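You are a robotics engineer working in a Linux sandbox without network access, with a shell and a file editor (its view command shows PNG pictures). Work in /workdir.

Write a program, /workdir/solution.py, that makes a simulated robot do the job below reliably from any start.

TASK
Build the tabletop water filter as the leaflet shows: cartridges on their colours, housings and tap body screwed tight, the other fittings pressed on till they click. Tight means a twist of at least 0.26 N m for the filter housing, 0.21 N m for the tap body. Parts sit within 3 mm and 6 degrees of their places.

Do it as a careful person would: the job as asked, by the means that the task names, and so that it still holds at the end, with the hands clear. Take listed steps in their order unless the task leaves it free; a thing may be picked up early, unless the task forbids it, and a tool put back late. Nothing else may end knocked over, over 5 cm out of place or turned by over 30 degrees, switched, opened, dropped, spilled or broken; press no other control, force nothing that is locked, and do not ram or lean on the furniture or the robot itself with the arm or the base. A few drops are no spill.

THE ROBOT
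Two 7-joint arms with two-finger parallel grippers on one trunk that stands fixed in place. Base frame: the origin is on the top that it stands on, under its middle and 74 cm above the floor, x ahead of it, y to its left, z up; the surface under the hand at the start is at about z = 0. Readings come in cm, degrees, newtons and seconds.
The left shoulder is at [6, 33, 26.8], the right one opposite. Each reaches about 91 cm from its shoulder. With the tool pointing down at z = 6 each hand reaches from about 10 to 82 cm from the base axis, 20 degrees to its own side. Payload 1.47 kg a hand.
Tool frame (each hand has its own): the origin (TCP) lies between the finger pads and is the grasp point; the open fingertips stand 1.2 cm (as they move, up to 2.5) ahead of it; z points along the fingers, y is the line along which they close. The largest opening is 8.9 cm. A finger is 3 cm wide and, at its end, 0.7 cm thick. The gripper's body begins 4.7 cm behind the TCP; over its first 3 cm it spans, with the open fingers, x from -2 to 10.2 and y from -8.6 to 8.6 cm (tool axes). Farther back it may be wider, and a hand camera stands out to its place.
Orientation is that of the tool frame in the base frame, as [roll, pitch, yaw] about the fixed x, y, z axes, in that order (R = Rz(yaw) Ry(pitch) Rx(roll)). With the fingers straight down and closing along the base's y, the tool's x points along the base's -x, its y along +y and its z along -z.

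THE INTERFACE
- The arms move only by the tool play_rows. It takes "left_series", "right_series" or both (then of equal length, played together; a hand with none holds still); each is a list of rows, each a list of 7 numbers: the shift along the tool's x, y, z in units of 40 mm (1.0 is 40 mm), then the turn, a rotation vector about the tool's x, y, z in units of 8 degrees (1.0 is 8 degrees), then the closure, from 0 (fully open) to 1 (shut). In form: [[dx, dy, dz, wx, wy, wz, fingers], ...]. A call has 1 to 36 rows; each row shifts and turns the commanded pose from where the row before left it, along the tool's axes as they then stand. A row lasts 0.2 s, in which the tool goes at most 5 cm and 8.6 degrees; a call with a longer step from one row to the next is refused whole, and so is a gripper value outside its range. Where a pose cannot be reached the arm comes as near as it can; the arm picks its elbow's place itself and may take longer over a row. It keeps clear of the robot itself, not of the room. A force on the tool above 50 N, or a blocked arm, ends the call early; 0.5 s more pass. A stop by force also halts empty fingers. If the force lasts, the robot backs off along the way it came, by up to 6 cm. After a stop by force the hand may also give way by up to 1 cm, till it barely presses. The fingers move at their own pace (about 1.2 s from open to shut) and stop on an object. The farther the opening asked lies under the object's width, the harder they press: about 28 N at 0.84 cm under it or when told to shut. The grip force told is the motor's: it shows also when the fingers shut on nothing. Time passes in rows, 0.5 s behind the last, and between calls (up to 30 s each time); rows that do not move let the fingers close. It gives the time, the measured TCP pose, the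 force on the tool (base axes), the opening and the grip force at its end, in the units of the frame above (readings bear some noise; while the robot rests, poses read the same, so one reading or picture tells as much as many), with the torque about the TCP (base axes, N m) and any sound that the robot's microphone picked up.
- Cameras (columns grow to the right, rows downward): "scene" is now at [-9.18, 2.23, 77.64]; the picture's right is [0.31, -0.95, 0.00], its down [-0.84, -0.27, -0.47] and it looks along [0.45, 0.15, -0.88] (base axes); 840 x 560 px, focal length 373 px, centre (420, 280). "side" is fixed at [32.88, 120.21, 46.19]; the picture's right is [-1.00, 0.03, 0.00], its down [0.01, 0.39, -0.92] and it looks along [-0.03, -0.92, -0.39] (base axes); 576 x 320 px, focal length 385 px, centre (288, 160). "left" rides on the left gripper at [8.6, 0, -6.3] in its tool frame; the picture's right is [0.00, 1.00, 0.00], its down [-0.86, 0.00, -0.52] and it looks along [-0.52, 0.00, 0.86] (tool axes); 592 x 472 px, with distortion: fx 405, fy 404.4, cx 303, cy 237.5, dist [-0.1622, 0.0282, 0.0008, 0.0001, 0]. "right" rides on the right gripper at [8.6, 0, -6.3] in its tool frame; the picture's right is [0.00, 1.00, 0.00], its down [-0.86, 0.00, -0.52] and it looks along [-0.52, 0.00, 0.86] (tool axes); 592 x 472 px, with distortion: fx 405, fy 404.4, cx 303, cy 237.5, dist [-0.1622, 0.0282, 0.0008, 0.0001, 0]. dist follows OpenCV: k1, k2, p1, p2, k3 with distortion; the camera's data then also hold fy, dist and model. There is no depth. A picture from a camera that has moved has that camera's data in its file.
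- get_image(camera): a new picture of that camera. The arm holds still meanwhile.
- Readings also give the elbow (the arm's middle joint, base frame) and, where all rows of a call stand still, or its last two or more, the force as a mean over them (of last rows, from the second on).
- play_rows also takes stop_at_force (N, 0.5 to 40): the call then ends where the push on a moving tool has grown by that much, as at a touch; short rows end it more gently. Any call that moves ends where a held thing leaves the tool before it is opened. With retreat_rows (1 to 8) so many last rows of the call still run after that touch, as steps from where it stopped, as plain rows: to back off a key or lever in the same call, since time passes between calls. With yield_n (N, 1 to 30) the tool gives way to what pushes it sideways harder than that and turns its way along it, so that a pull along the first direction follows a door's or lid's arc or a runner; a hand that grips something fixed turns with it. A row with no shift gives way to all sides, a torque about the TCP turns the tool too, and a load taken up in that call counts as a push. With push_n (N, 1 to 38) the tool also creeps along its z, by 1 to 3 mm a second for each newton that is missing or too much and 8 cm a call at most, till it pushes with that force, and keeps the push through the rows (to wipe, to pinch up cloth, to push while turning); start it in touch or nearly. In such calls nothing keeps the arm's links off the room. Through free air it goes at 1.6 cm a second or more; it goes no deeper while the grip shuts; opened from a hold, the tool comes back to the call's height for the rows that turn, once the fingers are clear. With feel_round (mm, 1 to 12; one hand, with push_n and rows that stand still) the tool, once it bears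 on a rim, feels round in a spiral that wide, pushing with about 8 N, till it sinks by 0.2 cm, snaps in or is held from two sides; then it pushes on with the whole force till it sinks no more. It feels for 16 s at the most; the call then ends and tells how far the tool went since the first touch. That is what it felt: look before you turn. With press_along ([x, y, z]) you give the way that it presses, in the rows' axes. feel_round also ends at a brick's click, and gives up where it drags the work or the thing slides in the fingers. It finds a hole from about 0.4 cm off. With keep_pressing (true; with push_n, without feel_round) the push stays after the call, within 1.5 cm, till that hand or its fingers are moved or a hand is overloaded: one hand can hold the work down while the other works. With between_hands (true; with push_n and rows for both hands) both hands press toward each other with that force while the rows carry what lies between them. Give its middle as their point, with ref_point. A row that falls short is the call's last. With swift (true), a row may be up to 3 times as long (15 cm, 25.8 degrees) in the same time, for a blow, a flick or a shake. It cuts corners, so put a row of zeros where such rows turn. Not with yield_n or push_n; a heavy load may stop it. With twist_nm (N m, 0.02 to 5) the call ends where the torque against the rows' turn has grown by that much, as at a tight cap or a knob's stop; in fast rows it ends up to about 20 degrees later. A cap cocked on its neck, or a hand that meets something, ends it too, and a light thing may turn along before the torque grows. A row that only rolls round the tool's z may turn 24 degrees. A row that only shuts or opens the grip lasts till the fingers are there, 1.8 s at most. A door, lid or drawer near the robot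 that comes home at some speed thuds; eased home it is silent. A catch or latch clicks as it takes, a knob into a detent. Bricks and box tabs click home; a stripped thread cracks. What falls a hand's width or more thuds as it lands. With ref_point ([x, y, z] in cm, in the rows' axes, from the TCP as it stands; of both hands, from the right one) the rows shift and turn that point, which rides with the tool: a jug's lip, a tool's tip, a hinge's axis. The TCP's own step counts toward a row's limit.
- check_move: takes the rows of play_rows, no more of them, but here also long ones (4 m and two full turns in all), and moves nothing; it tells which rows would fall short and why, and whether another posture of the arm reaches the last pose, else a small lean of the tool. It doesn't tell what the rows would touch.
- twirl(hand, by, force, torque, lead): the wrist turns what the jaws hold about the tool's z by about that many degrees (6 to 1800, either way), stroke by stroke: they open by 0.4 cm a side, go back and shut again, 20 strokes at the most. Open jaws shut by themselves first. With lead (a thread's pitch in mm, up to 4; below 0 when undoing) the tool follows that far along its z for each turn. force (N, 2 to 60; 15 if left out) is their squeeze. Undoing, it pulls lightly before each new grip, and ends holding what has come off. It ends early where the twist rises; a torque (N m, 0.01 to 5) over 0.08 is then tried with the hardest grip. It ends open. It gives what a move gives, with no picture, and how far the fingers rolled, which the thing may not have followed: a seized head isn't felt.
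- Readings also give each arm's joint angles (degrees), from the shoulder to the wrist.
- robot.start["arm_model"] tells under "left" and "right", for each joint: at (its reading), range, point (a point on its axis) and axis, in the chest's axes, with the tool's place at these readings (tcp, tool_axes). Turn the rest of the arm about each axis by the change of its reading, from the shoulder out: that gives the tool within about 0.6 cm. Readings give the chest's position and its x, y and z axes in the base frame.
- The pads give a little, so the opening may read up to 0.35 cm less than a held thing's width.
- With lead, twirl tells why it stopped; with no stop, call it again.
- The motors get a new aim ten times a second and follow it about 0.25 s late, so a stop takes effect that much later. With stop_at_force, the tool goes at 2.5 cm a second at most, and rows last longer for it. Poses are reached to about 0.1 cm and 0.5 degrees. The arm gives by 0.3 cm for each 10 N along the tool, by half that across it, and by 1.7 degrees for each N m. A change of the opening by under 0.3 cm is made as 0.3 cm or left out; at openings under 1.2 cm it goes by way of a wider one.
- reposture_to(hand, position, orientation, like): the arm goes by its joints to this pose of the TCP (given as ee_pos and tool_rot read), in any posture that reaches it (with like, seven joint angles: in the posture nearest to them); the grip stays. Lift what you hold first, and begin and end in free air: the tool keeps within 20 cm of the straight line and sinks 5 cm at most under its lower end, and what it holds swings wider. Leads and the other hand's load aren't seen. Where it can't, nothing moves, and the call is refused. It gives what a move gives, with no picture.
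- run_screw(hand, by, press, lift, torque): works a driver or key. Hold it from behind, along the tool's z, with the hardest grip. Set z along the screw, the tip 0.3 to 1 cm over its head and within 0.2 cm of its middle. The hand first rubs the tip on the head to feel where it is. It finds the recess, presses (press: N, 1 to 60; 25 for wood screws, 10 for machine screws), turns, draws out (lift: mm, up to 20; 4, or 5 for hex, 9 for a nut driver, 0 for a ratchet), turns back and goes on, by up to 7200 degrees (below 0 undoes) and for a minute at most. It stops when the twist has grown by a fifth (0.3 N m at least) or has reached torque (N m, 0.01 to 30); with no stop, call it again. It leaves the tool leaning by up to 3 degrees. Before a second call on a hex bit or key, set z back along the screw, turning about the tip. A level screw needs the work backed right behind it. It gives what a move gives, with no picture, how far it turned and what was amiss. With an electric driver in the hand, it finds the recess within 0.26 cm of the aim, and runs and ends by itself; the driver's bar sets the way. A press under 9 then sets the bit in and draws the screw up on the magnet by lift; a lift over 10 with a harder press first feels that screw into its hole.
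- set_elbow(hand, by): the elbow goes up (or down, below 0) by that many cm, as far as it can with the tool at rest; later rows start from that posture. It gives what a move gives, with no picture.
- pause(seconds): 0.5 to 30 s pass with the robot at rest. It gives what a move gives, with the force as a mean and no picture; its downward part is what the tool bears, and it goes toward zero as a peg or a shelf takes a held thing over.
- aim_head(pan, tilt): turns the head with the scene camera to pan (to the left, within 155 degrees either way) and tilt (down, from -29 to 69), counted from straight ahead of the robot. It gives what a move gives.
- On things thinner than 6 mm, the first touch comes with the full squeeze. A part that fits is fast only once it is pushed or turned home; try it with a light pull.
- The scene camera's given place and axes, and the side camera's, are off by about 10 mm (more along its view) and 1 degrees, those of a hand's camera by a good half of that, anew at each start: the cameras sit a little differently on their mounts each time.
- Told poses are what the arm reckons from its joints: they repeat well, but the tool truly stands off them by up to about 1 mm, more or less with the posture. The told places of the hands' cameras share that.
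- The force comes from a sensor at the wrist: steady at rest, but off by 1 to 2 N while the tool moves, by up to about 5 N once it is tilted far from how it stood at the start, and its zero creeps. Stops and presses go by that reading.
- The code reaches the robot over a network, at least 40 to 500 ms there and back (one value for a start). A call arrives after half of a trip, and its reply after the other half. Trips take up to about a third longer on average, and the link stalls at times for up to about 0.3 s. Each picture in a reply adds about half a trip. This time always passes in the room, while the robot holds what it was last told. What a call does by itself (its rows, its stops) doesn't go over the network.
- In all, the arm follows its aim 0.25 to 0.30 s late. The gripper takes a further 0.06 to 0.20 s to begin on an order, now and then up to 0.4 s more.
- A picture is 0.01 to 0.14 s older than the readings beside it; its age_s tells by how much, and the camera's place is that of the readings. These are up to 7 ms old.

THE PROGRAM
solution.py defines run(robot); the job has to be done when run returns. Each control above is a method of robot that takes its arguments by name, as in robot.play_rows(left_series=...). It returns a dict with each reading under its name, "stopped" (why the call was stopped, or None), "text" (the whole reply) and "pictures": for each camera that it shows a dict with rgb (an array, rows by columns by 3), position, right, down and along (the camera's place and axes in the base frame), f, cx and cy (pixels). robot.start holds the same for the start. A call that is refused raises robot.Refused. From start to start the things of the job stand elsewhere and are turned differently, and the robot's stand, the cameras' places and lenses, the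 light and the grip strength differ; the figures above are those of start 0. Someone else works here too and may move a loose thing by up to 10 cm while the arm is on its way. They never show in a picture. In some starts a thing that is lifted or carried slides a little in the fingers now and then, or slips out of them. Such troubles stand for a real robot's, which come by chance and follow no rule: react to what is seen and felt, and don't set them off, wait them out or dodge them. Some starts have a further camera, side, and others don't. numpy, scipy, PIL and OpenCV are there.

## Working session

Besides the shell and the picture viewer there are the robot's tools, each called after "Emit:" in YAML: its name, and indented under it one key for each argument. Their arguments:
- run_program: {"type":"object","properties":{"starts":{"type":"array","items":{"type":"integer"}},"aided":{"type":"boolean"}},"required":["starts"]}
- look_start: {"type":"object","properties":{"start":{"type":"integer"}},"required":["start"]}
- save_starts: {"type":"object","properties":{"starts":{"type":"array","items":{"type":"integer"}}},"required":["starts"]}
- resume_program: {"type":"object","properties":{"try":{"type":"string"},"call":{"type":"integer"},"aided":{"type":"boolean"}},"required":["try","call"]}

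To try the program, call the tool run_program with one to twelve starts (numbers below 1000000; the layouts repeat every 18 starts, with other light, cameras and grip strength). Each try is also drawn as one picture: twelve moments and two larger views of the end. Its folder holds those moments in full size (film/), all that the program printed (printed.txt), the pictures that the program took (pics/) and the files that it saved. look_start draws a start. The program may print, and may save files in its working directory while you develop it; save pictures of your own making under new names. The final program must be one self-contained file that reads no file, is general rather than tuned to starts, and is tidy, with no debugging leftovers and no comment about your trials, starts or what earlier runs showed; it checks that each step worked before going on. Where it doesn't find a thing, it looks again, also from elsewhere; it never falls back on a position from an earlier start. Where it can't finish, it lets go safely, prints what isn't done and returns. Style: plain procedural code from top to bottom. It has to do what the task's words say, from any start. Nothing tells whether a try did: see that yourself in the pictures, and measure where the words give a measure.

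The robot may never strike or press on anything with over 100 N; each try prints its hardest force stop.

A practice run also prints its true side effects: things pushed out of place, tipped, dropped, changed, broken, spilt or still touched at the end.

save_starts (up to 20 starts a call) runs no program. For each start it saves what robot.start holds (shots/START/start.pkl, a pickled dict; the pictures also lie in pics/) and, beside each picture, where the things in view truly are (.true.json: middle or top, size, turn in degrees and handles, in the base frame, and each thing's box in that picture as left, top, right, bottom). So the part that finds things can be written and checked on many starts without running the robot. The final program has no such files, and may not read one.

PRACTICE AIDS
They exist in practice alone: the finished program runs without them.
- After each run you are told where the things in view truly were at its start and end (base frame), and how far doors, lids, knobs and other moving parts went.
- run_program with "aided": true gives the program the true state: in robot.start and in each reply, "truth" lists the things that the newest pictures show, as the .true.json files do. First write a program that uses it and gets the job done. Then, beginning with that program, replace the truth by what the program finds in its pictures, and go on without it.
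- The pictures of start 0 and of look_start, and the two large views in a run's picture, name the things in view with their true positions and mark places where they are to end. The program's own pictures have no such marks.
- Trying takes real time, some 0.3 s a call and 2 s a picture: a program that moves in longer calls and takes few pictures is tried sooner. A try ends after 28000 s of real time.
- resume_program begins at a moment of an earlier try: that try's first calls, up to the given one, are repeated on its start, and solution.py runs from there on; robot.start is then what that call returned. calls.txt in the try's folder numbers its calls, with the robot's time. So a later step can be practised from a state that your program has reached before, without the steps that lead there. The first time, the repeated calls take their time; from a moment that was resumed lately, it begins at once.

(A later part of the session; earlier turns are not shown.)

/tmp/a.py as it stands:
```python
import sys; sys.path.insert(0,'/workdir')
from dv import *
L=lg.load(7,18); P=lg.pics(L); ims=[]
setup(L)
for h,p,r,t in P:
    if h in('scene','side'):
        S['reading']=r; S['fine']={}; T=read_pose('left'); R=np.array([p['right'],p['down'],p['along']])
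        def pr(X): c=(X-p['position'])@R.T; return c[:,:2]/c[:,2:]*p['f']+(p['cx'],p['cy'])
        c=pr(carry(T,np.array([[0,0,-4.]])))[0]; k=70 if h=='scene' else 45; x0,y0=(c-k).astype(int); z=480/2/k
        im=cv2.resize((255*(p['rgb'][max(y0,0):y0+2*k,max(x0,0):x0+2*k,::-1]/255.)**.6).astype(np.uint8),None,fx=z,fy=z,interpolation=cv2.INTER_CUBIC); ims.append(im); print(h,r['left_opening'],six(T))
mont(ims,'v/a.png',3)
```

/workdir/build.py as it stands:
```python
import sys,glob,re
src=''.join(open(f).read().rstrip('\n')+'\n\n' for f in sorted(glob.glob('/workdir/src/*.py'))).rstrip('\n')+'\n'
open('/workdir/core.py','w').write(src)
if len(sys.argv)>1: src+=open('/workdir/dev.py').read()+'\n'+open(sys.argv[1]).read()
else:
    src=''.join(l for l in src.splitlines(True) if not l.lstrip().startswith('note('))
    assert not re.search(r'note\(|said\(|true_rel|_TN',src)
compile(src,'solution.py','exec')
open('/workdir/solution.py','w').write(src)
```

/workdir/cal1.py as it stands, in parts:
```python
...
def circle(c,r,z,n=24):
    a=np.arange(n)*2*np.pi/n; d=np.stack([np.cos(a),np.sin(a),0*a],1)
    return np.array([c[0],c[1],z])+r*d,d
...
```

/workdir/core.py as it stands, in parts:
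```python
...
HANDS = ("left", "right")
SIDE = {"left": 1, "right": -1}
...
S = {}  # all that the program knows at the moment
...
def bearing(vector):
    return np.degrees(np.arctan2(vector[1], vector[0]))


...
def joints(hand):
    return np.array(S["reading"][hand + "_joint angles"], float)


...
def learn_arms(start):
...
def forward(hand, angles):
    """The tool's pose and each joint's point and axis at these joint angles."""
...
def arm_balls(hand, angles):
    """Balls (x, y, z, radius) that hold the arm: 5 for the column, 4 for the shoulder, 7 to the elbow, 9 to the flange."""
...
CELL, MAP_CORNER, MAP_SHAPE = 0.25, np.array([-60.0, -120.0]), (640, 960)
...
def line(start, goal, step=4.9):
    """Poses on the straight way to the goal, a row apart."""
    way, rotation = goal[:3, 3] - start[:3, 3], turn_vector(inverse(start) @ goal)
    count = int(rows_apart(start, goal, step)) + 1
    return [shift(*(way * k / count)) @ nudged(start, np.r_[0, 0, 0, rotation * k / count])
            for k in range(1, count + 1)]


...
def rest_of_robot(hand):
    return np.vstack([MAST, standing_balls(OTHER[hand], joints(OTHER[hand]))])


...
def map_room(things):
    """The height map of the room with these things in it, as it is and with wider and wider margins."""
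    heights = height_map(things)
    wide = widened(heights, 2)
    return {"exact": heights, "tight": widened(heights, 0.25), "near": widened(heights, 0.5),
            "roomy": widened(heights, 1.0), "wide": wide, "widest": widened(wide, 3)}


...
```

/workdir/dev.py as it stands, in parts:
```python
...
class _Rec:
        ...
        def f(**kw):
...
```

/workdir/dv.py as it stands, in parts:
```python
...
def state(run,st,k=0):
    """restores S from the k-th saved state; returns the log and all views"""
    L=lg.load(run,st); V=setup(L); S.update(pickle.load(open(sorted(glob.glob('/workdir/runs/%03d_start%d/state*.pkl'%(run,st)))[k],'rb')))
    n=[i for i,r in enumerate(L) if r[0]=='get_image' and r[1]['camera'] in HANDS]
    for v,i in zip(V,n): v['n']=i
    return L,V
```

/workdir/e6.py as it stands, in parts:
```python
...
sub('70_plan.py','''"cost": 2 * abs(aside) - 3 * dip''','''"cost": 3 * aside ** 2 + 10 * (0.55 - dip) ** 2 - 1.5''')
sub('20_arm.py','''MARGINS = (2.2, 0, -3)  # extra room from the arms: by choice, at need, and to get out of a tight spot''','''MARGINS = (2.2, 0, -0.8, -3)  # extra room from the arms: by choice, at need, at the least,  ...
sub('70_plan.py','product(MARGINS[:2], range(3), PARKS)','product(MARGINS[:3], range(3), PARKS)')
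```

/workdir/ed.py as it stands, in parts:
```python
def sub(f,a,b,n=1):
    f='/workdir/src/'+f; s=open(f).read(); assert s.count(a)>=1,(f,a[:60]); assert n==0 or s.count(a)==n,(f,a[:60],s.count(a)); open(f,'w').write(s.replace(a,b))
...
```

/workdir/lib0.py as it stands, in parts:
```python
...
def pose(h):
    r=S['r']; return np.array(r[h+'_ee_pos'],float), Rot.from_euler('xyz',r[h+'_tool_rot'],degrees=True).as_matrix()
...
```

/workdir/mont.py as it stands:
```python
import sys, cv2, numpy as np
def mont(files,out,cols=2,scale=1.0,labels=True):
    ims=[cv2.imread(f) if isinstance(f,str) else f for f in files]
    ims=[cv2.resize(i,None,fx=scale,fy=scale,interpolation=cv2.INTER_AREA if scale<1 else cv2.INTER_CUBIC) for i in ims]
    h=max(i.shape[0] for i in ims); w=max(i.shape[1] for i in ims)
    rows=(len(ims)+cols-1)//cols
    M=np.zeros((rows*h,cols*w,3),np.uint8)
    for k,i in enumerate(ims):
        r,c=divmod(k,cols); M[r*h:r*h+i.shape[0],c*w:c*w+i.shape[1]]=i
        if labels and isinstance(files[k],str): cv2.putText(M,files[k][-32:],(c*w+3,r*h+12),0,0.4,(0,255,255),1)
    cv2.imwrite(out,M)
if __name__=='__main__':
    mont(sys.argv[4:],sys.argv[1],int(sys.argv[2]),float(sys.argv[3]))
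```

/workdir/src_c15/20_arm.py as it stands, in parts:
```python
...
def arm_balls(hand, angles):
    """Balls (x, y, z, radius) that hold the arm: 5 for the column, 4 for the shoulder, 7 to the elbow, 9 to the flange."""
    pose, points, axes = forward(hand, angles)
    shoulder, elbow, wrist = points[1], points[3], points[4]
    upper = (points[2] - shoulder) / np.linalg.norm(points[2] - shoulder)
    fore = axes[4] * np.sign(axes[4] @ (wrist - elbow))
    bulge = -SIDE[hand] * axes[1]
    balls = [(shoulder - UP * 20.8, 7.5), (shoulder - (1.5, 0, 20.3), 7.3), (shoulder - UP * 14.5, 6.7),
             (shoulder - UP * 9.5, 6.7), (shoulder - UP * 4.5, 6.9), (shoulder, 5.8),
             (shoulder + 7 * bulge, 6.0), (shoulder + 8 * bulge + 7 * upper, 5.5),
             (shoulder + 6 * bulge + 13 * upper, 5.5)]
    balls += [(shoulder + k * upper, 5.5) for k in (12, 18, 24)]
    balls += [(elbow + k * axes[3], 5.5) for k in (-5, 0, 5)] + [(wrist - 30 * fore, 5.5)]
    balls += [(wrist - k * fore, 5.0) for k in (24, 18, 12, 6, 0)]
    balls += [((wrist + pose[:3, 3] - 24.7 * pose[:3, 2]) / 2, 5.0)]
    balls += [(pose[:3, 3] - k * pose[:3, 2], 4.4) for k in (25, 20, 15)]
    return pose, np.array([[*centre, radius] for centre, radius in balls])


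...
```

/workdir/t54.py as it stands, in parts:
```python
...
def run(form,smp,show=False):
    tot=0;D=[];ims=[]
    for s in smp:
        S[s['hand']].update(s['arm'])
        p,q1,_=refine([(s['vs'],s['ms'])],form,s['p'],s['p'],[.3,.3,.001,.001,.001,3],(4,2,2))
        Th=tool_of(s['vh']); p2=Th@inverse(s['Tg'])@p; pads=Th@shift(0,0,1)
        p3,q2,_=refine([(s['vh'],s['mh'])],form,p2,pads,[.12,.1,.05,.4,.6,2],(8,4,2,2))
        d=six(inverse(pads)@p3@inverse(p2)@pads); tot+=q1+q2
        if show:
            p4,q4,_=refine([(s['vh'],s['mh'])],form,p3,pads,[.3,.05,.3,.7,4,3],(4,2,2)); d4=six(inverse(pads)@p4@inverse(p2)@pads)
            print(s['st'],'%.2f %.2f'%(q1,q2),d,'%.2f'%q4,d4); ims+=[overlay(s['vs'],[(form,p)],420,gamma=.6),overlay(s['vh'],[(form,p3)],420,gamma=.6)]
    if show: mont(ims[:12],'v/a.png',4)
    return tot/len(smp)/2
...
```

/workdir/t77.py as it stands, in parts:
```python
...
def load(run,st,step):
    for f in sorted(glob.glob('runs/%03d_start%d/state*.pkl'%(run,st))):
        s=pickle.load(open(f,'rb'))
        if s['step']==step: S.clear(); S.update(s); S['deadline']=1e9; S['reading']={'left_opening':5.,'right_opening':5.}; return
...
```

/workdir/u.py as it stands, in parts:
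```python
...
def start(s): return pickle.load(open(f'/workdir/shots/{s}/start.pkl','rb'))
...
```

```bash
cd /workdir; python3 build.py x/a.py; cat > t94.py <<'E'
from dv import *
import sys,glob
for run,st,n,h in ((22,207,430,'left'),(22,207,435,'left'),(22,203,368,'right'),(19,117,579,'left'),(19,117,584,'left')):
    k=max(i for i,f in enumerate(sorted(glob.glob('runs/%03d_start%d/state*.pkl'%(run,st)))) if int(f[-8:-4])<=n)
    L,V=state(run,st,k); S['reading']=L[n][2]; print('==',run,st,n,[l for l in L[n][2]['text'].split('\n') if 'forearm' in l or 'stopped' in l])
    a=joints(h); pose,balls=arm_balls(h,a); P=forward(h,a)[1]
    print('joints',a,'tool',pose[:3,3],'z',pose[:3,2],'elbow',P[3],'wrist',P[4],'j7',P[6],'base',S['base']['pose'][:3,3],bearing(S['base']['pose'][:3,0]))
    room=map_room(S['things']); H=room['exact']; X,Y=np.meshgrid(MAP_CORNER[0]+CELL*(np.arange(MAP_SHAPE[0])+.5),MAP_CORNER[1]+CELL*(np.arange(MAP_SHAPE[1])+.5),indexing='ij')
    others=rest_of_robot(h)
    for i,b in enumerate(balls):
        if i<12: continue
        d=np.sqrt((X-b[0])**2+(Y-b[1])**2+np.maximum(b[2]-H,0)**2); j=np.unravel_index(d.argmin(),d.shape)
        g=np.linalg.norm(others[:,:3]-b[:3],axis=1)-others[:,3]-b[3]
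        if d.min()-b[3]<6 or g.min()<3: print(i,b,'room gap %.1f at'%(d.min()-b[3]),X[j],Y[j],H[j],'robot gap %.1f'%g.min(),others[g.argmin()])
E
python3 t94.py
```

```text
== 22 207 430 ['the left forearm leant on something, up to 52 N', 'stopped in row 12 (left hand): the arm was blocked (forearm on something outside); the commanded pose is now the measured one']
joints [  46.4   45.6    0.7  100.5   93.1   63.  -146.6] tool [ 34.04 -24.31   5.26] z [-0.45 -0.82 -0.34] elbow [22.92 15.15 43.56] wrist [40.22 -3.64 19.46] j7 [ 40.8  -11.96  10.38] base [29.26  6.55 -0.12] -90.02352146268183
19 [37.97 -1.17 24.44  5.  ] room gap 5.6 at 35.125 0.375 14.301601 robot gap 27.3 [ 5.   0.  10.5  3.5]
20 [40.22 -3.64 19.46  5.  ] room gap 3.2 at 34.875 -0.125 14.301601 robot gap 28.0 [ 5.   0.  10.5  3.5]
21 [42.71 -3.8  16.59  5.  ] room gap 3.9 at 34.875 -0.125 14.301601 robot gap 29.9 [ 5.   0.  10.5  3.5]
22 [45.33 -3.7  13.82  4.4 ] room gap 4.6 at 52.625 -3.625 8.575 robot gap 32.7 [ 5.   0.  10.5  3.5]
23 [43.07 -7.82 12.1   4.4 ] room gap 4.6 at 34.125 -6.875 12.066891 robot gap 31.0 [ 5.   0.  10.5  3.5]
24 [ 40.81 -11.94  10.39   4.4 ] room gap 3.7 at 36.625 -10.125 3.6756277 robot gap 27.7 [ 12.54 -35.49  26.81   8.2 ]
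== 22 207 435 ['the left forearm leant on something, up to 53 N', 'stopped in row 12 (left hand): the arm was blocked (forearm on something outside); the commanded pose is now the measured one']
joints [  45.4   45.4    2.2  100.8   92.7   61.8 -146.5] tool [ 33.95 -24.34   5.24] z [-0.45 -0.83 -0.35] elbow [23.09 15.39 43.65] wrist [40.02 -3.7  19.52] j7 [ 40.65 -11.98  10.41] base [29.26  6.55 -0.12] -90.02352146268183
19 [37.84 -1.16 24.51  5.  ] room gap 5.7 at 35.125 0.375 14.301601 robot gap 27.2 [ 5.   0.  10.5  3.5]
20 [40.02 -3.7  19.52  5.  ] room gap 3.2 at 34.875 -0.125 14.301601 robot gap 27.9 [ 5.   0.  10.5  3.5]
21 [42.51 -3.83 16.65  5.  ] room gap 3.8 at 34.875 -0.125 14.301601 robot gap 29.7 [ 5.   0.  10.5  3.5]
22 [45.13 -3.71 13.88  4.4 ] room gap 4.8 at 52.625 -3.625 8.575 robot gap 32.5 [ 5.   0.  10.5  3.5]
23 [42.89 -7.84 12.15  4.4 ] room gap 4.4 at 34.125 -6.875 12.066891 robot gap 30.8 [ 5.   0.  10.5  3.5]
24 [ 40.65 -11.96  10.42   4.4 ] room gap 3.7 at 36.625 -10.125 3.6756277 robot gap 27.6 [ 12.54 -35.49  26.81   8.2 ]
== 22 203 368 ['the right forearm leant on something, up to 26 N']
joints [  41.9   37.    -8.4  121.1  127.3   59.6 -158.6] tool [47.23 10.59  3.59] z [ 0.17  0.93 -0.33] elbow [ 22.73 -19.02  47.09] wrist [40.63 -9.5  18.41] j7 [44.66 -3.31  8.55] base [27.33 -5.   -0.02] -88.05425540278443
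19 [ 38.49 -10.41  23.95   5.  ] room gap 5.7 at 33.625 -10.375 14.381288 robot gap 29.1 [ 5.   0.  10.5  3.5]
20 [40.63 -9.5  18.41  5.  ] room gap 3.1 at 33.625 -9.625 14.381288 robot gap 29.2 [ 5.   0.  10.5  3.5]
21 [ 41.81 -10.92  15.08   5.  ] room gap 3.2 at 33.625 -10.625 14.381288 robot gap 30.2 [ 5.   0.  10.5  3.5]
22 [ 42.93 -12.61  11.85   4.4 ] room gap 5.0 at 50.625 -12.625 6.4 robot gap 32.1 [ 5.   0.  10.5  3.5]
23 [43.79 -7.97 10.2   4.4 ] room gap 3.4 at 50.125 -7.875 5.675 robot gap 31.7 [ 5.   0.  10.5  3.5]
24 [44.65 -3.33  8.55  4.4 ] room gap 1.7 at 49.625 -3.375 4.95 robot gap 31.9 [ 5.   0.  10.5  3.5]
== 19 117 579 ['the left forearm leant on something, up to 52 N', 'stopped in row 12 (left hand): the arm was blocked (forearm on something outside); the commanded pose is now the measured one']
joints [  46.2   45.6    0.9  100.7   93.3   63.3 -146.3] tool [ 33.93 -24.28   5.28] z [-0.45 -0.83 -0.34] elbow [22.98 15.18 43.54] wrist [40.21 -3.56 19.35] j7 [ 40.71 -11.91  10.31] base [29.17  6.66  0.05] -89.88693798039465
19 [37.97 -1.1  24.34  5.  ] room gap 5.4 at 35.125 0.375 14.452344 robot gap 27.3 [ 5.   0.  10.5  3.5]
20 [40.21 -3.56 19.35  5.  ] room gap 3.1 at 34.625 -0.375 14.452344 robot gap 28.0 [ 5.   0.  10.5  3.5]
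21 [42.67 -3.72 16.45  5.  ] room gap 3.8 at 35.125 0.375 14.452344 robot gap 29.8 [ 5.   0.  10.5  3.5]
22 [45.26 -3.64 13.66  4.4 ] room gap 4.5 at 52.625 -3.625 8.575 robot gap 32.6 [ 5.   0.  10.5  3.5]
23 [42.99 -7.77 11.99  4.4 ] room gap 4.5 at 34.125 -6.875 12.199259 robot gap 30.9 [ 5.   0.  10.5  3.5]
24 [ 40.73 -11.89  10.31   4.4 ] room gap 3.5 at 36.625 -9.875 3.8094864 robot gap 27.7 [ 12.53 -35.55  26.79   8.2 ]
== 19 117 584 ['the left forearm leant on something, up to 52 N', 'stopped in row 12 (left hand): the arm was blocked (forearm on something outside); the commanded pose is now the measured one']
joints [  45.    45.7    2.4  100.6   92.7   62.5 -145.8] tool [ 33.96 -24.33   5.28] z [-0.45 -0.83 -0.33] elbow [23.27 15.43 43.5 ] wrist [40.22 -3.59 19.32] j7 [ 40.73 -11.94  10.29] base [29.17  6.66  0.05] -89.88693798039465
19 [38.05 -1.07 24.31  5.  ] room gap 5.4 at 35.125 0.375 14.452344 robot gap 27.3 [ 5.   0.  10.5  3.5]
20 [40.22 -3.59 19.32  5.  ] room gap 3.1 at 34.625 -0.375 14.452344 robot gap 28.0 [ 5.   0.  10.5  3.5]
21 [42.68 -3.75 16.43  5.  ] room gap 3.8 at 35.125 0.375 14.452344 robot gap 29.8 [ 5.   0.  10.5  3.5]
22 [45.27 -3.66 13.63  4.4 ] room gap 4.5 at 52.625 -3.625 8.575 robot gap 32.7 [ 5.   0.  10.5  3.5]
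23 [43.01 -7.79 11.96  4.4 ] room gap 4.5 at 34.125 -6.875 12.199259 robot gap 30.9 [ 5.   0.  10.5  3.5]
24 [ 40.75 -11.93  10.29   4.4 ] room gap 3.6 at 36.625 -9.875 3.8094864 robot gap 27.7 [ 12.53 -35.55  26.79   8.2 ]
```

```bash
cd /workdir; cat > t95.py <<'E'
from dv import *
import sys,glob
for run,st,n,h,c in ((22,207,430,'left',(34.9,-.1,14.3)),(22,203,368,'right',(33.6,-9.6,14.4))):
    L,V=state(run,st,3); S['reading']=L[n][2]; a=joints(h); pose,P,A=forward(h,a)
    d=np.array(c)-P[4]; print(h,'j5',P[4],'j6',P[5],'along j5 axis',d@A[4],'along j6 axis',d@A[5],'third',d@np.cross(A[4],A[5]),'fore',A[4]@(P[4]-P[3]))
ims=[]
for st in (0,2,5,7):
    s=pickle.load(open('shots/%d/start.pkl'%st,'rb')); S.clear(); S.update(reading=s,views=[],fine={}); learn_arms(s)
    for cam in ('side',):
        if cam not in s['pictures']: continue
        p=s['pictures'][cam]; Z=3; im=cv2.resize(p['rgb'][...,::-1],None,fx=Z,fy=Z,interpolation=cv2.INTER_CUBIC); R=np.array([p['right'],p['down'],p['along']])
        for h in HANDS:
            pose,P,A=forward(h,joints(h))
            for b in arm_balls(h,joints(h))[1]:
                q=R@(b[:3]-p['position']); cv2.circle(im,tuple(((q[:2]/q[2]*p['f']+(p['cx'],p['cy']))*Z).astype(int)),int(b[3]/q[2]*p['f']*Z),(0,255,0),1,cv2.LINE_AA)
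            q=[R@(x-p['position']) for x in (P[4],P[4]+8*A[5])]; cv2.line(im,*[tuple(((x[:2]/x[2]*p['f']+(p['cx'],p['cy']))*Z).astype(int)) for x in q],(0,0,255),2)
        ims.append(im)
print(len(ims)); mont(ims[:2],'v/a.jpg',1,.9)
E
python3 t95.py; ls runs/022_start207/film
```

```text
left j5 [40.22 -3.64 19.46] j6 [40.22 -3.64 19.46] along j5 axis -0.823019305401483 along j6 axis 8.117551913709597 third 0.9798788957753513 fore -34.25056029126292
right j5 [40.63 -9.5  18.41] j6 [40.63 -9.5  18.41] along j5 axis 1.1873726211224496 along j6 axis -7.977041605332387 third 0.6619293316376196 fore 34.25055655565765
4
00_0s.png
01_41s.png
02_112s.png
03_158s.png
04_223s.png
05_311s.png
06_489s.png
07_677s.png
08_886s.png
09_1035s.png
10_1216s.png
11_1385s.png
```

View /workdir/v/a.jpg

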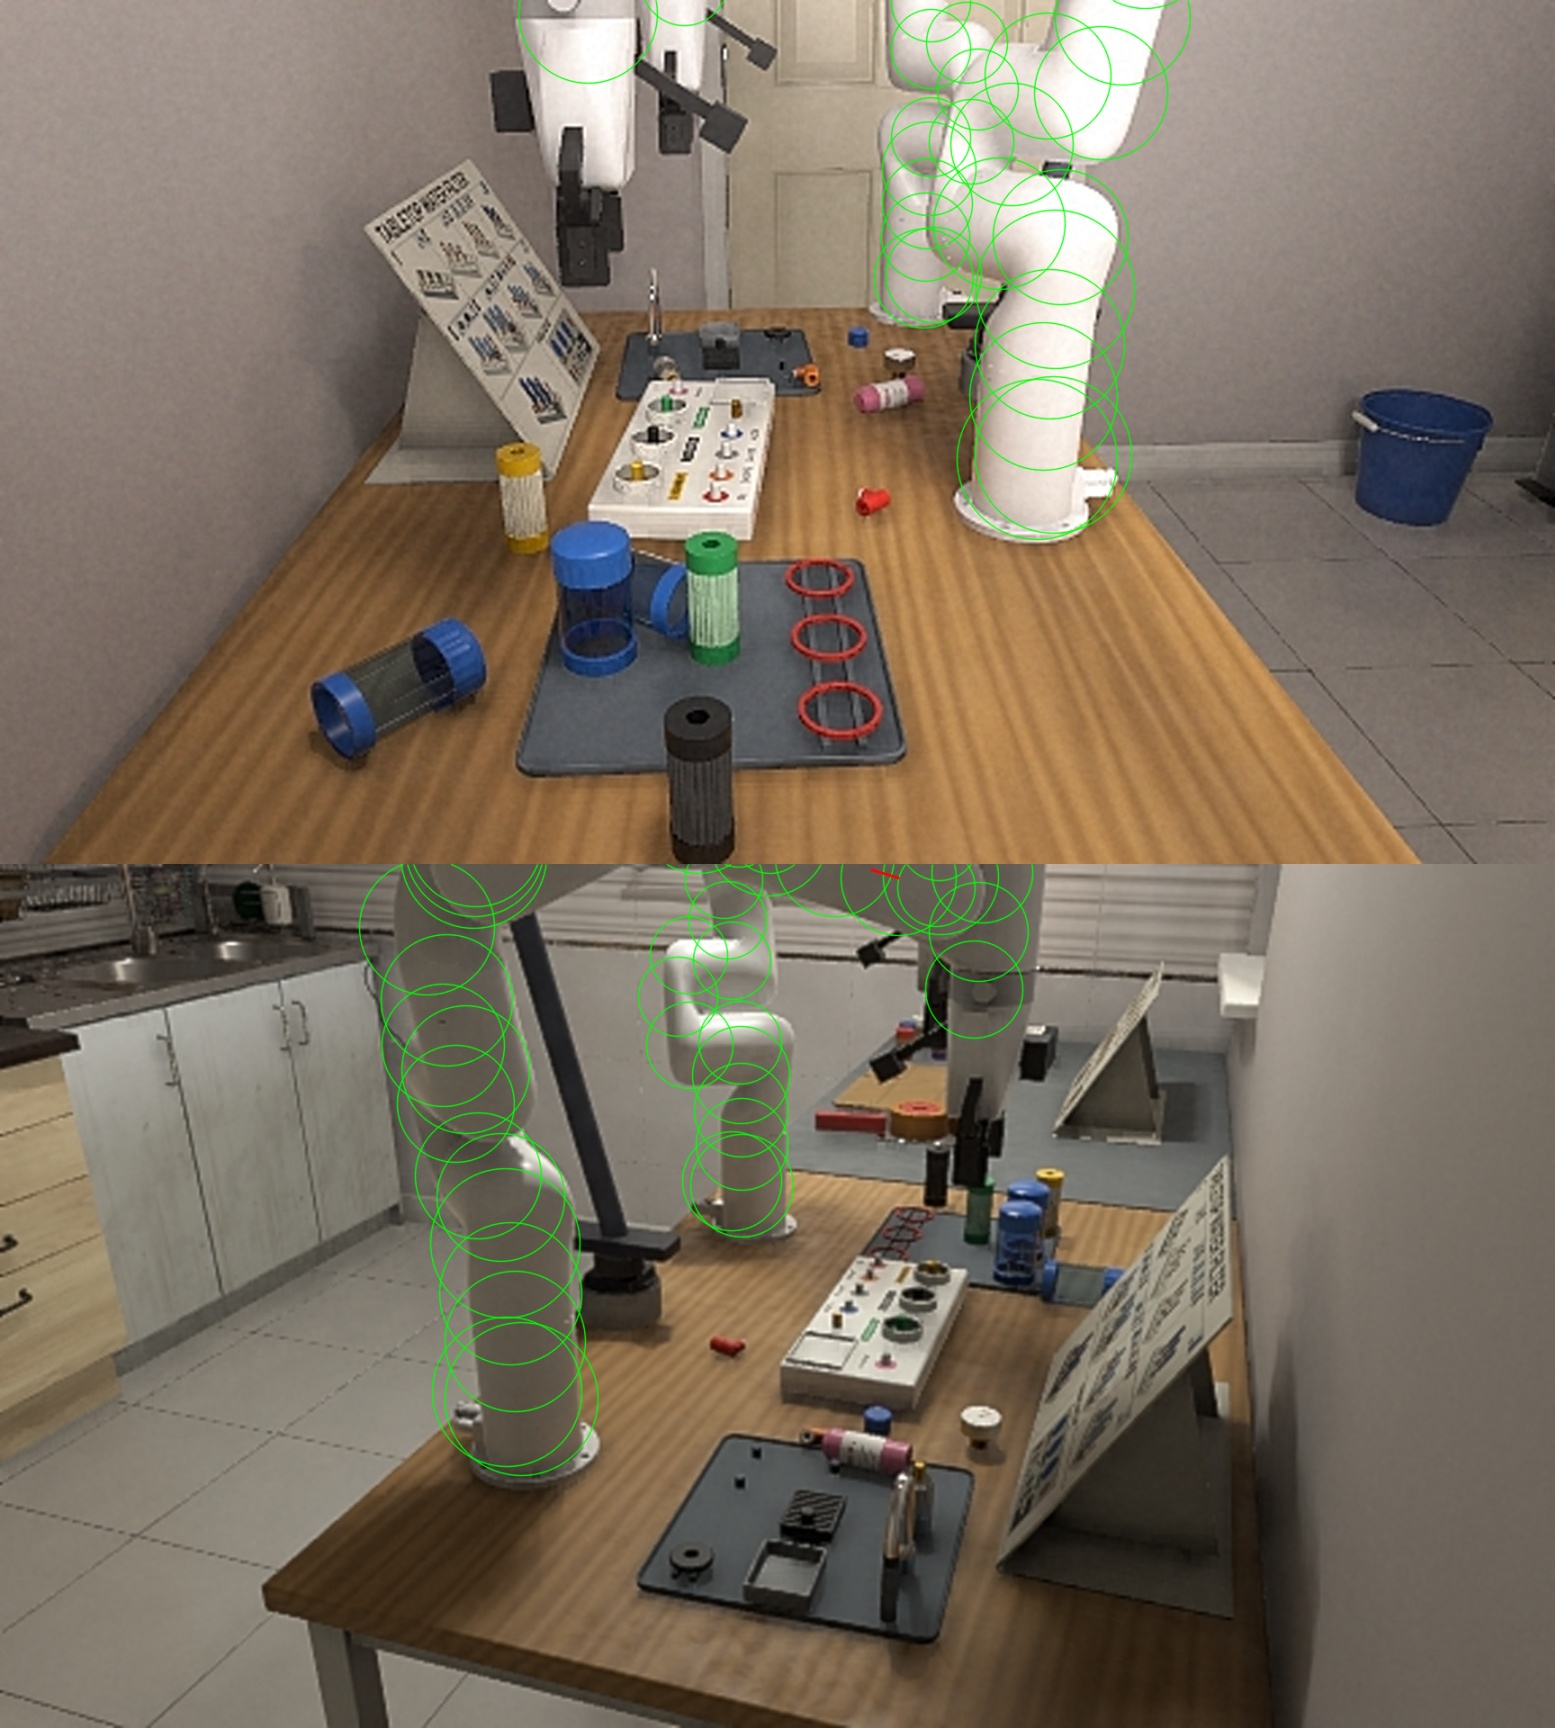

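```bash
cd /workdir; cat > t95.py <<'E'
from dv import *
import sys,glob
ims=[]
for st in map(int,sys.argv[1:]):
    s=pickle.load(open('shots/%d/start.pkl'%st,'rb')); S.clear(); S.update(reading=s,views=[],fine={}); learn_arms(s)
    p=s['pictures']['scene']; Z=2; im=cv2.resize(p['rgb'][...,::-1],None,fx=Z,fy=Z,interpolation=cv2.INTER_CUBIC); R=np.array([p['right'],p['down'],p['along']])
    def px(x): q=R@(x-p['position']); return tuple(((q[:2]/q[2]*p['f']+(p['cx'],p['cy']))*Z).astype(int)),q[2]
    W=[]
    for h in HANDS:
        pose,P,A=forward(h,joints(h))
        for b in arm_balls(h,joints(h))[1][12:]:
            c,z=px(b[:3]); cv2.circle(im,c,int(b[3]/z*p['f']*Z),(0,255,0),1,cv2.LINE_AA)
        cv2.line(im,px(P[4])[0],px(P[4]+8*SIDE[h]*A[5])[0],(0,0,255),2); cv2.line(im,px(P[3])[0],px(P[3]+8*SIDE[h]*A[3])[0],(255,0,0),2); W.append(px(P[4])[0])
    for x,y in W:
        pad=cv2.copyMakeBorder(im,600,600,600,600,0); ims.append(pad[y+600-170:y+600+430,x+600-300:x+600+300])
mont(ims,'v/a.jpg',4,.8)
E
python3 t95.py 0 2 5 7
```

```text
(no output)
```

View /workdir/v/a.jpg

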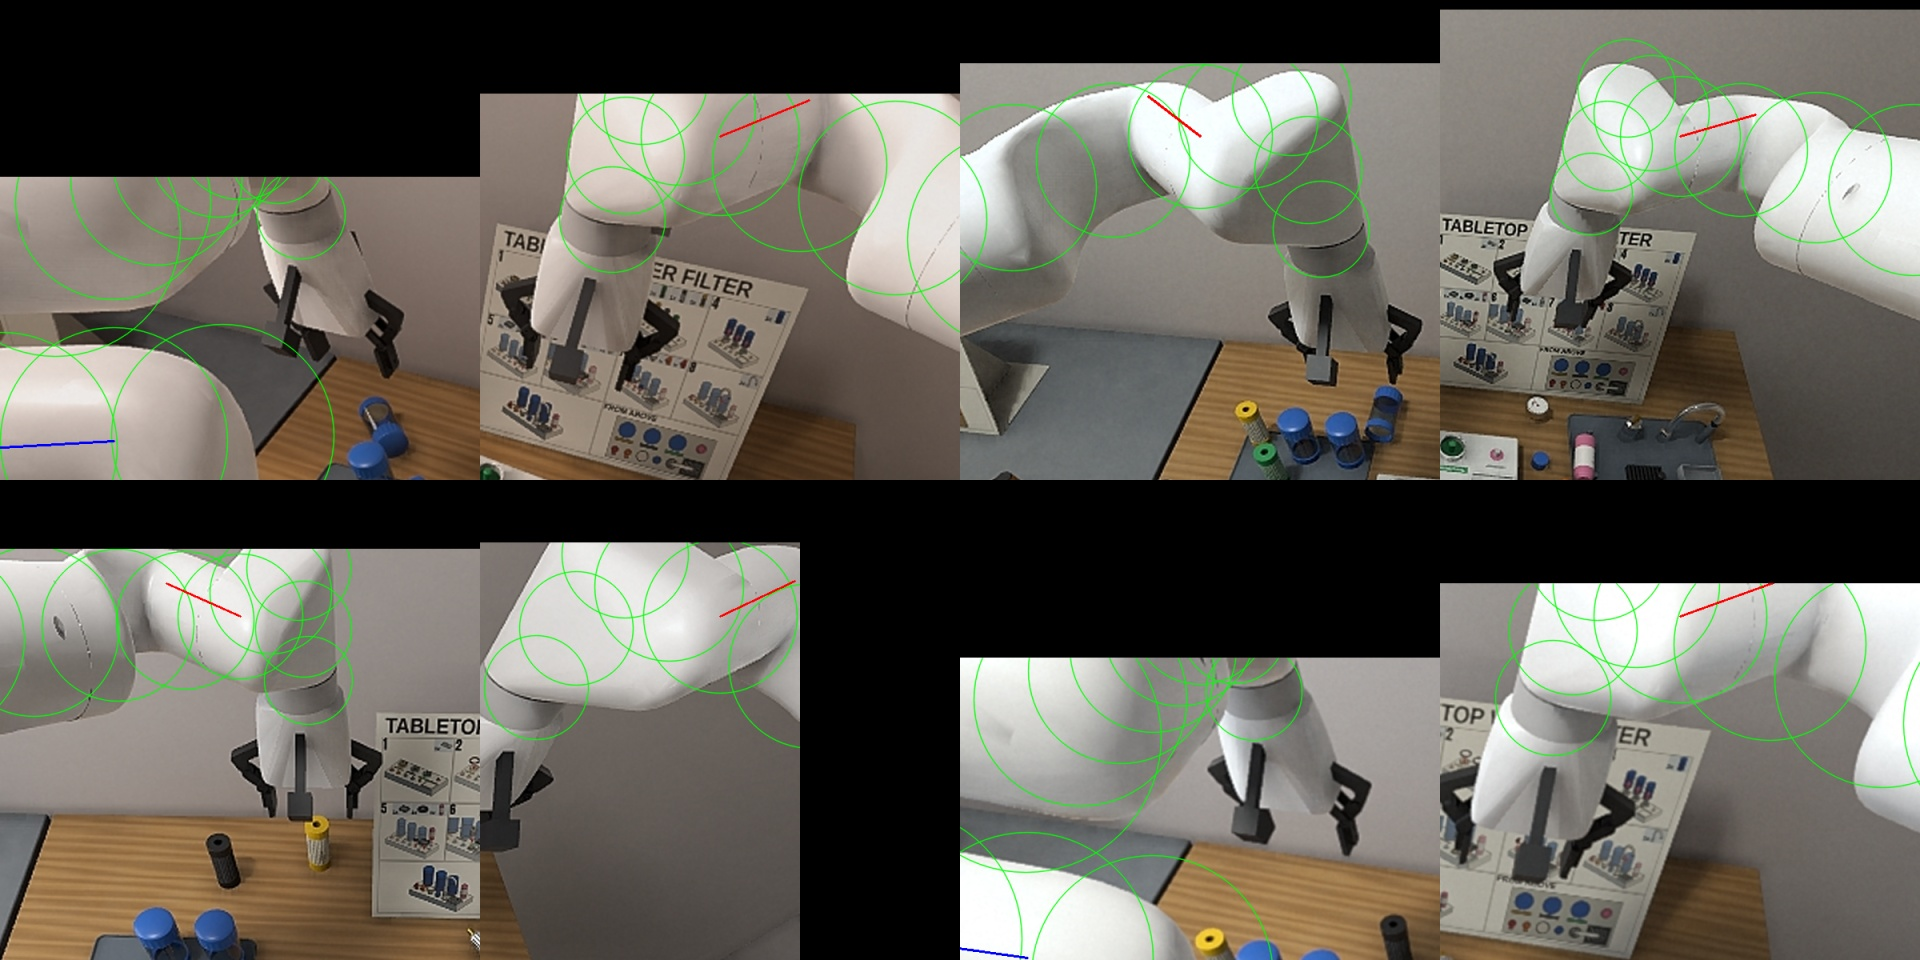

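```bash
cd /workdir; python3 - <<'E'
from ed import *
sub('20_arm.py','''    balls += [((wrist + pose[:3, 3] - 24.7 * pose[:3, 2]) / 2, 5.0)]
    balls += [(pose[:3, 3] - k * pose[:3, 2], 4.4) for k in (25, 20, 15)]
''','''    outward, knuckle = SIDE[hand] * axes[5], (wrist + pose[:3, 3] - 24.7 * pose[:3, 2]) / 2
    balls += [(wrist + 4.5 * outward, 4.8), (wrist + 4.5 * outward - 7 * fore, 4.5), (wrist - 3.5 * outward, 4.8)]
    balls += [(knuckle, 5.0), (knuckle - 2 * outward + 3 * pose[:3, 2], 4.4)]
    balls += [(pose[:3, 3] - k * pose[:3, 2], 4.4) for k in (25, 20, 15)]
''')
sub('20_arm.py','"""Balls (x, y, z, radius) that hold the arm: 5 for the column, 4 for the shoulder, 7 to the elbow, 9 to the flange."""','"""Balls (x, y, z, radius) that hold the arm: 5 for the column, 4 for the shoulder, 7 to the elbow, then the rest."""')
E
python3 build.py x/a.py; python3 - <<'E'
s=open('/workdir/t95.py').read()
s=s.replace("arm_balls(h,joints(h))[1][12:]","arm_balls(h,joints(h))[1][17:]").replace("W.append(px(P[4])[0])","W.append(px(P[4])[0]) if px(P[4])[0][1]>60 else 0").replace("mont(ims,","mont(ims[:12],").replace("y+600-170:y+600+430","y+600-170:y+600+260")
open('/workdir/t95.py','w').write(s)
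E
python3 t95.py 2 5 1 3 4 6 8 9 10 11 12 13 14 15 16 17
```

```text
(no output)
```

View /workdir/v/a.jpg

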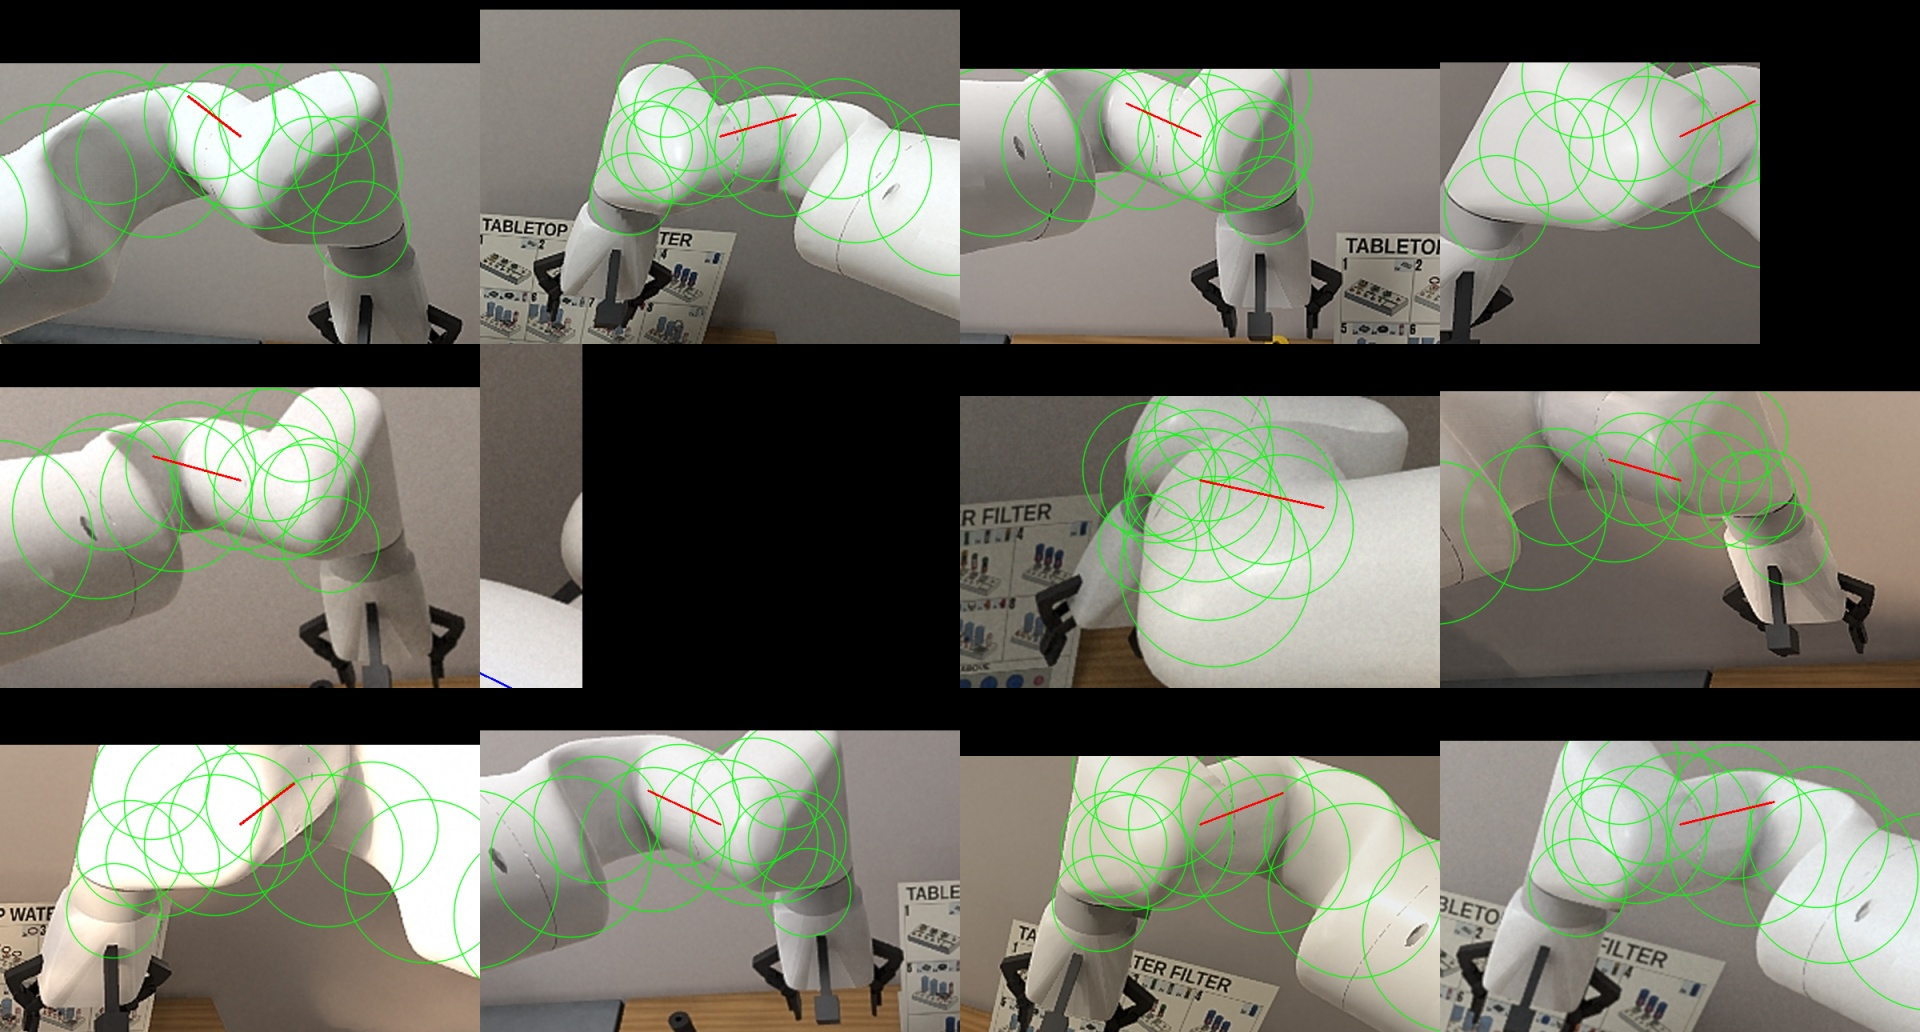

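```bash
cd /workdir; python3 t94.py | grep -E "^(==|2[0-9])" | awk '/^==/{print $2,$3,$4} /^2/{for(i=1;i<=NF;i++) if($i=="gap"&&$(i-1)=="room"&&$(i+1)<2) print "   ",$0}' | cut -c1-110; cat t22.py; cat t76.py | head -40; cat fake.py
```

```text
22 207 430
    21 [37.48 -1.1  16.96  4.8 ] room gap -1.0 at 35.125 0.375 14.301601 robot gap 24.8 [ 5.   0.  10.5  3.5]
22 207 435
    21 [37.27 -1.16 17.03  4.8 ] room gap -1.0 at 34.875 -0.125 14.301601 robot gap 24.6 [ 5.   0.  10.5  3.5]
22 203 368
    21 [36.42 -9.29 16.83  4.8 ] room gap -1.1 at 33.625 -9.375 14.381288 robot gap 25.1 [ 5.   0.  10.5  3.5]
    28 [44.65 -3.33  8.55  4.4 ] room gap 1.7 at 49.625 -3.375 4.95 robot gap 31.9 [ 5.   0.  10.5  3.5]
19 117 579
    21 [37.44 -1.03 16.86  4.8 ] room gap -1.2 at 35.125 0.375 14.452344 robot gap 24.8 [ 5.   0.  10.5  3.5]
19 117 584
    21 [37.45 -1.07 16.84  4.8 ] room gap -1.2 at 35.125 0.375 14.452344 robot gap 24.8 [ 5.   0.  10.5  3.5]
# whole job on the kinematic stand-in
from t10 import *
import fake
class F(fake.Fake):
    def play_rows(s,**kw):
        r=super().play_rows(**kw); r['stopped']=None; r['heard']=''; r['text']=''
        for h in HANDS:
            if h+'_series' in kw:
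                if kw[h+'_series'][-1][6]>.999: r[h+'_opening']=W[0]
                if 'stop_at_force' in kw: s.t+=.3
                if 'twist_nm' in kw:
                    s.tw+=sum(x[5] for x in kw[h+'_series'])*8
                    if s.tw>1050: s.tw=0; r['stopped']='twist'
                elif len(kw[h+'_series'])==2 and -kw[h+'_series'][0][2]*4<-.4 and 'stop_at_force' not in kw and W[1]: r['heard']='snap'
        return r
    def reposture_to(s,hand,position,orientation,like):
        s.r=dict(s.r); s.calls+=1; s.t+=1+np.abs(np.array(like)-s.r[hand+'_joint angles']).max()/50; s.sw+=1
        s.r[hand+'_ee_pos']=position; s.r[hand+'_tool_rot']=orientation; s.r[hand+'_joint angles']=like; s.r['stopped']=None; s.r['t']=s.t; return s.r
W=[0,0]
import faulthandler; faulthandler.dump_traceback_later(500,exit=True)
t0=core.take
def take2(thing,way): W[:]=way['width'],thing['kind'] in PRESSED; return t0(thing,way)
core.tighten=lambda *a:True; core.screw=lambda *a:None; core.take=take2; core.look=lambda h:None; core.best_variant=lambda k,p,*a:(.8,p); core.settle=lambda k,p,*a:(p,.8,0); core.find_in_hand=lambda *a:False; core.find_base=lambda *a:None; core.tare=lambda h:None; core.felt=lambda h:np.zeros(6); core.in_place=lambda *a:True; core.gives_way=lambda h:S.update(heard="snap") or True; core.said=lambda:''
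core.note=lambda *a,**k: a[0] in('TROUBLE','LOST','MOVED','bear') and print('  ',*a)
for st in map(int,sys.argv[1:]):
    world(st); L=lg.load(8 if st>11 else 6,st); R=F(core,L[0][2]); R.tw=R.sw=0; R.r['stopped']=None; S.update(robot=R,reading=R.r,fine={},bumps=0,heard=''); S['room']=map_room(S['things'])
    for h in HANDS: park(h)
    o=''
    for kind,loc in STEPS:
        t=R.t; mount(kind,loc); o+=' %s%.0f'%(kind[:3],R.t-t)
    print(st,o,'total %.0f calls %d swings %d'%(R.t,R.calls,R.sw))
exec(open('t22.py').read().split('for st in map')[0])
for st in map(int,sys.argv[1:]):
    world(st); L=lg.load(8 if st>11 else 6,st); R=F(core,L[0][2]); R.tw=R.sw=0; R.r['stopped']=None; S.update(robot=R,reading=R.r,fine={},bumps=0,heard=''); S['room']=map_room(S['things'])
    for h in HANDS: park(h)
    for kind in COUNTS:
        try: drag(loose(kind)[0])
        except (Lost,Trouble) as e: print(repr(e)[:50],end=' ')
# kinematic stand-in for the robot, to try motion plans offline
import numpy as np,copy,pickle
from scipy.spatial.transform import Rotation
class Fake:
    class Refused(Exception): pass
    def __init__(s,M,start):
        s.M=M; s.start=start; s.r={k:v for k,v in start.items() if k!='pictures'}; s.t=0; s.calls=0
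    def play_rows(s,**kw):
        M=s.M; s.r=dict(s.r); s.calls+=1
        for h in M.HANDS:
            rows=kw.get(h+'_series')
            if not rows: continue
            assert len(rows)<=36,len(rows)
            q=np.array(s.r[h+'_joint angles'],float); T=M.shift(*s.r[h+'_ee_pos']); T[:3,:3]=Rotation.from_euler('xyz',s.r[h+'_tool_rot'],degrees=True).as_matrix()
            for r in rows:
                r=np.array(r); assert np.linalg.norm(r[:3])*4<=5.0 and (np.linalg.norm(r[3:6])*8<=8.6 or (abs(r[:5]).max()<1e-6 and abs(r[5])<=3)),r
                T=M.nudged(T,np.r_[r[:3]*4,r[3:6]*8]); q2=M.solve(h,q,T,20); assert q2 is not None; q=q2
            s.r[h+'_ee_pos']=list(T[:3,3]); s.r[h+'_tool_rot']=list(Rotation.from_matrix(T[:3,:3]).as_euler('xyz',degrees=True)); s.r[h+'_joint angles']=list(q)
            s.r[h+'_opening']=(1-rows[-1][6])*8.89; s.t+=.2*len(rows)+.7
        s.r['t']=s.t; return s.r
    def get_image(s,camera): s.t+=.3; return {'pictures':{}}
```

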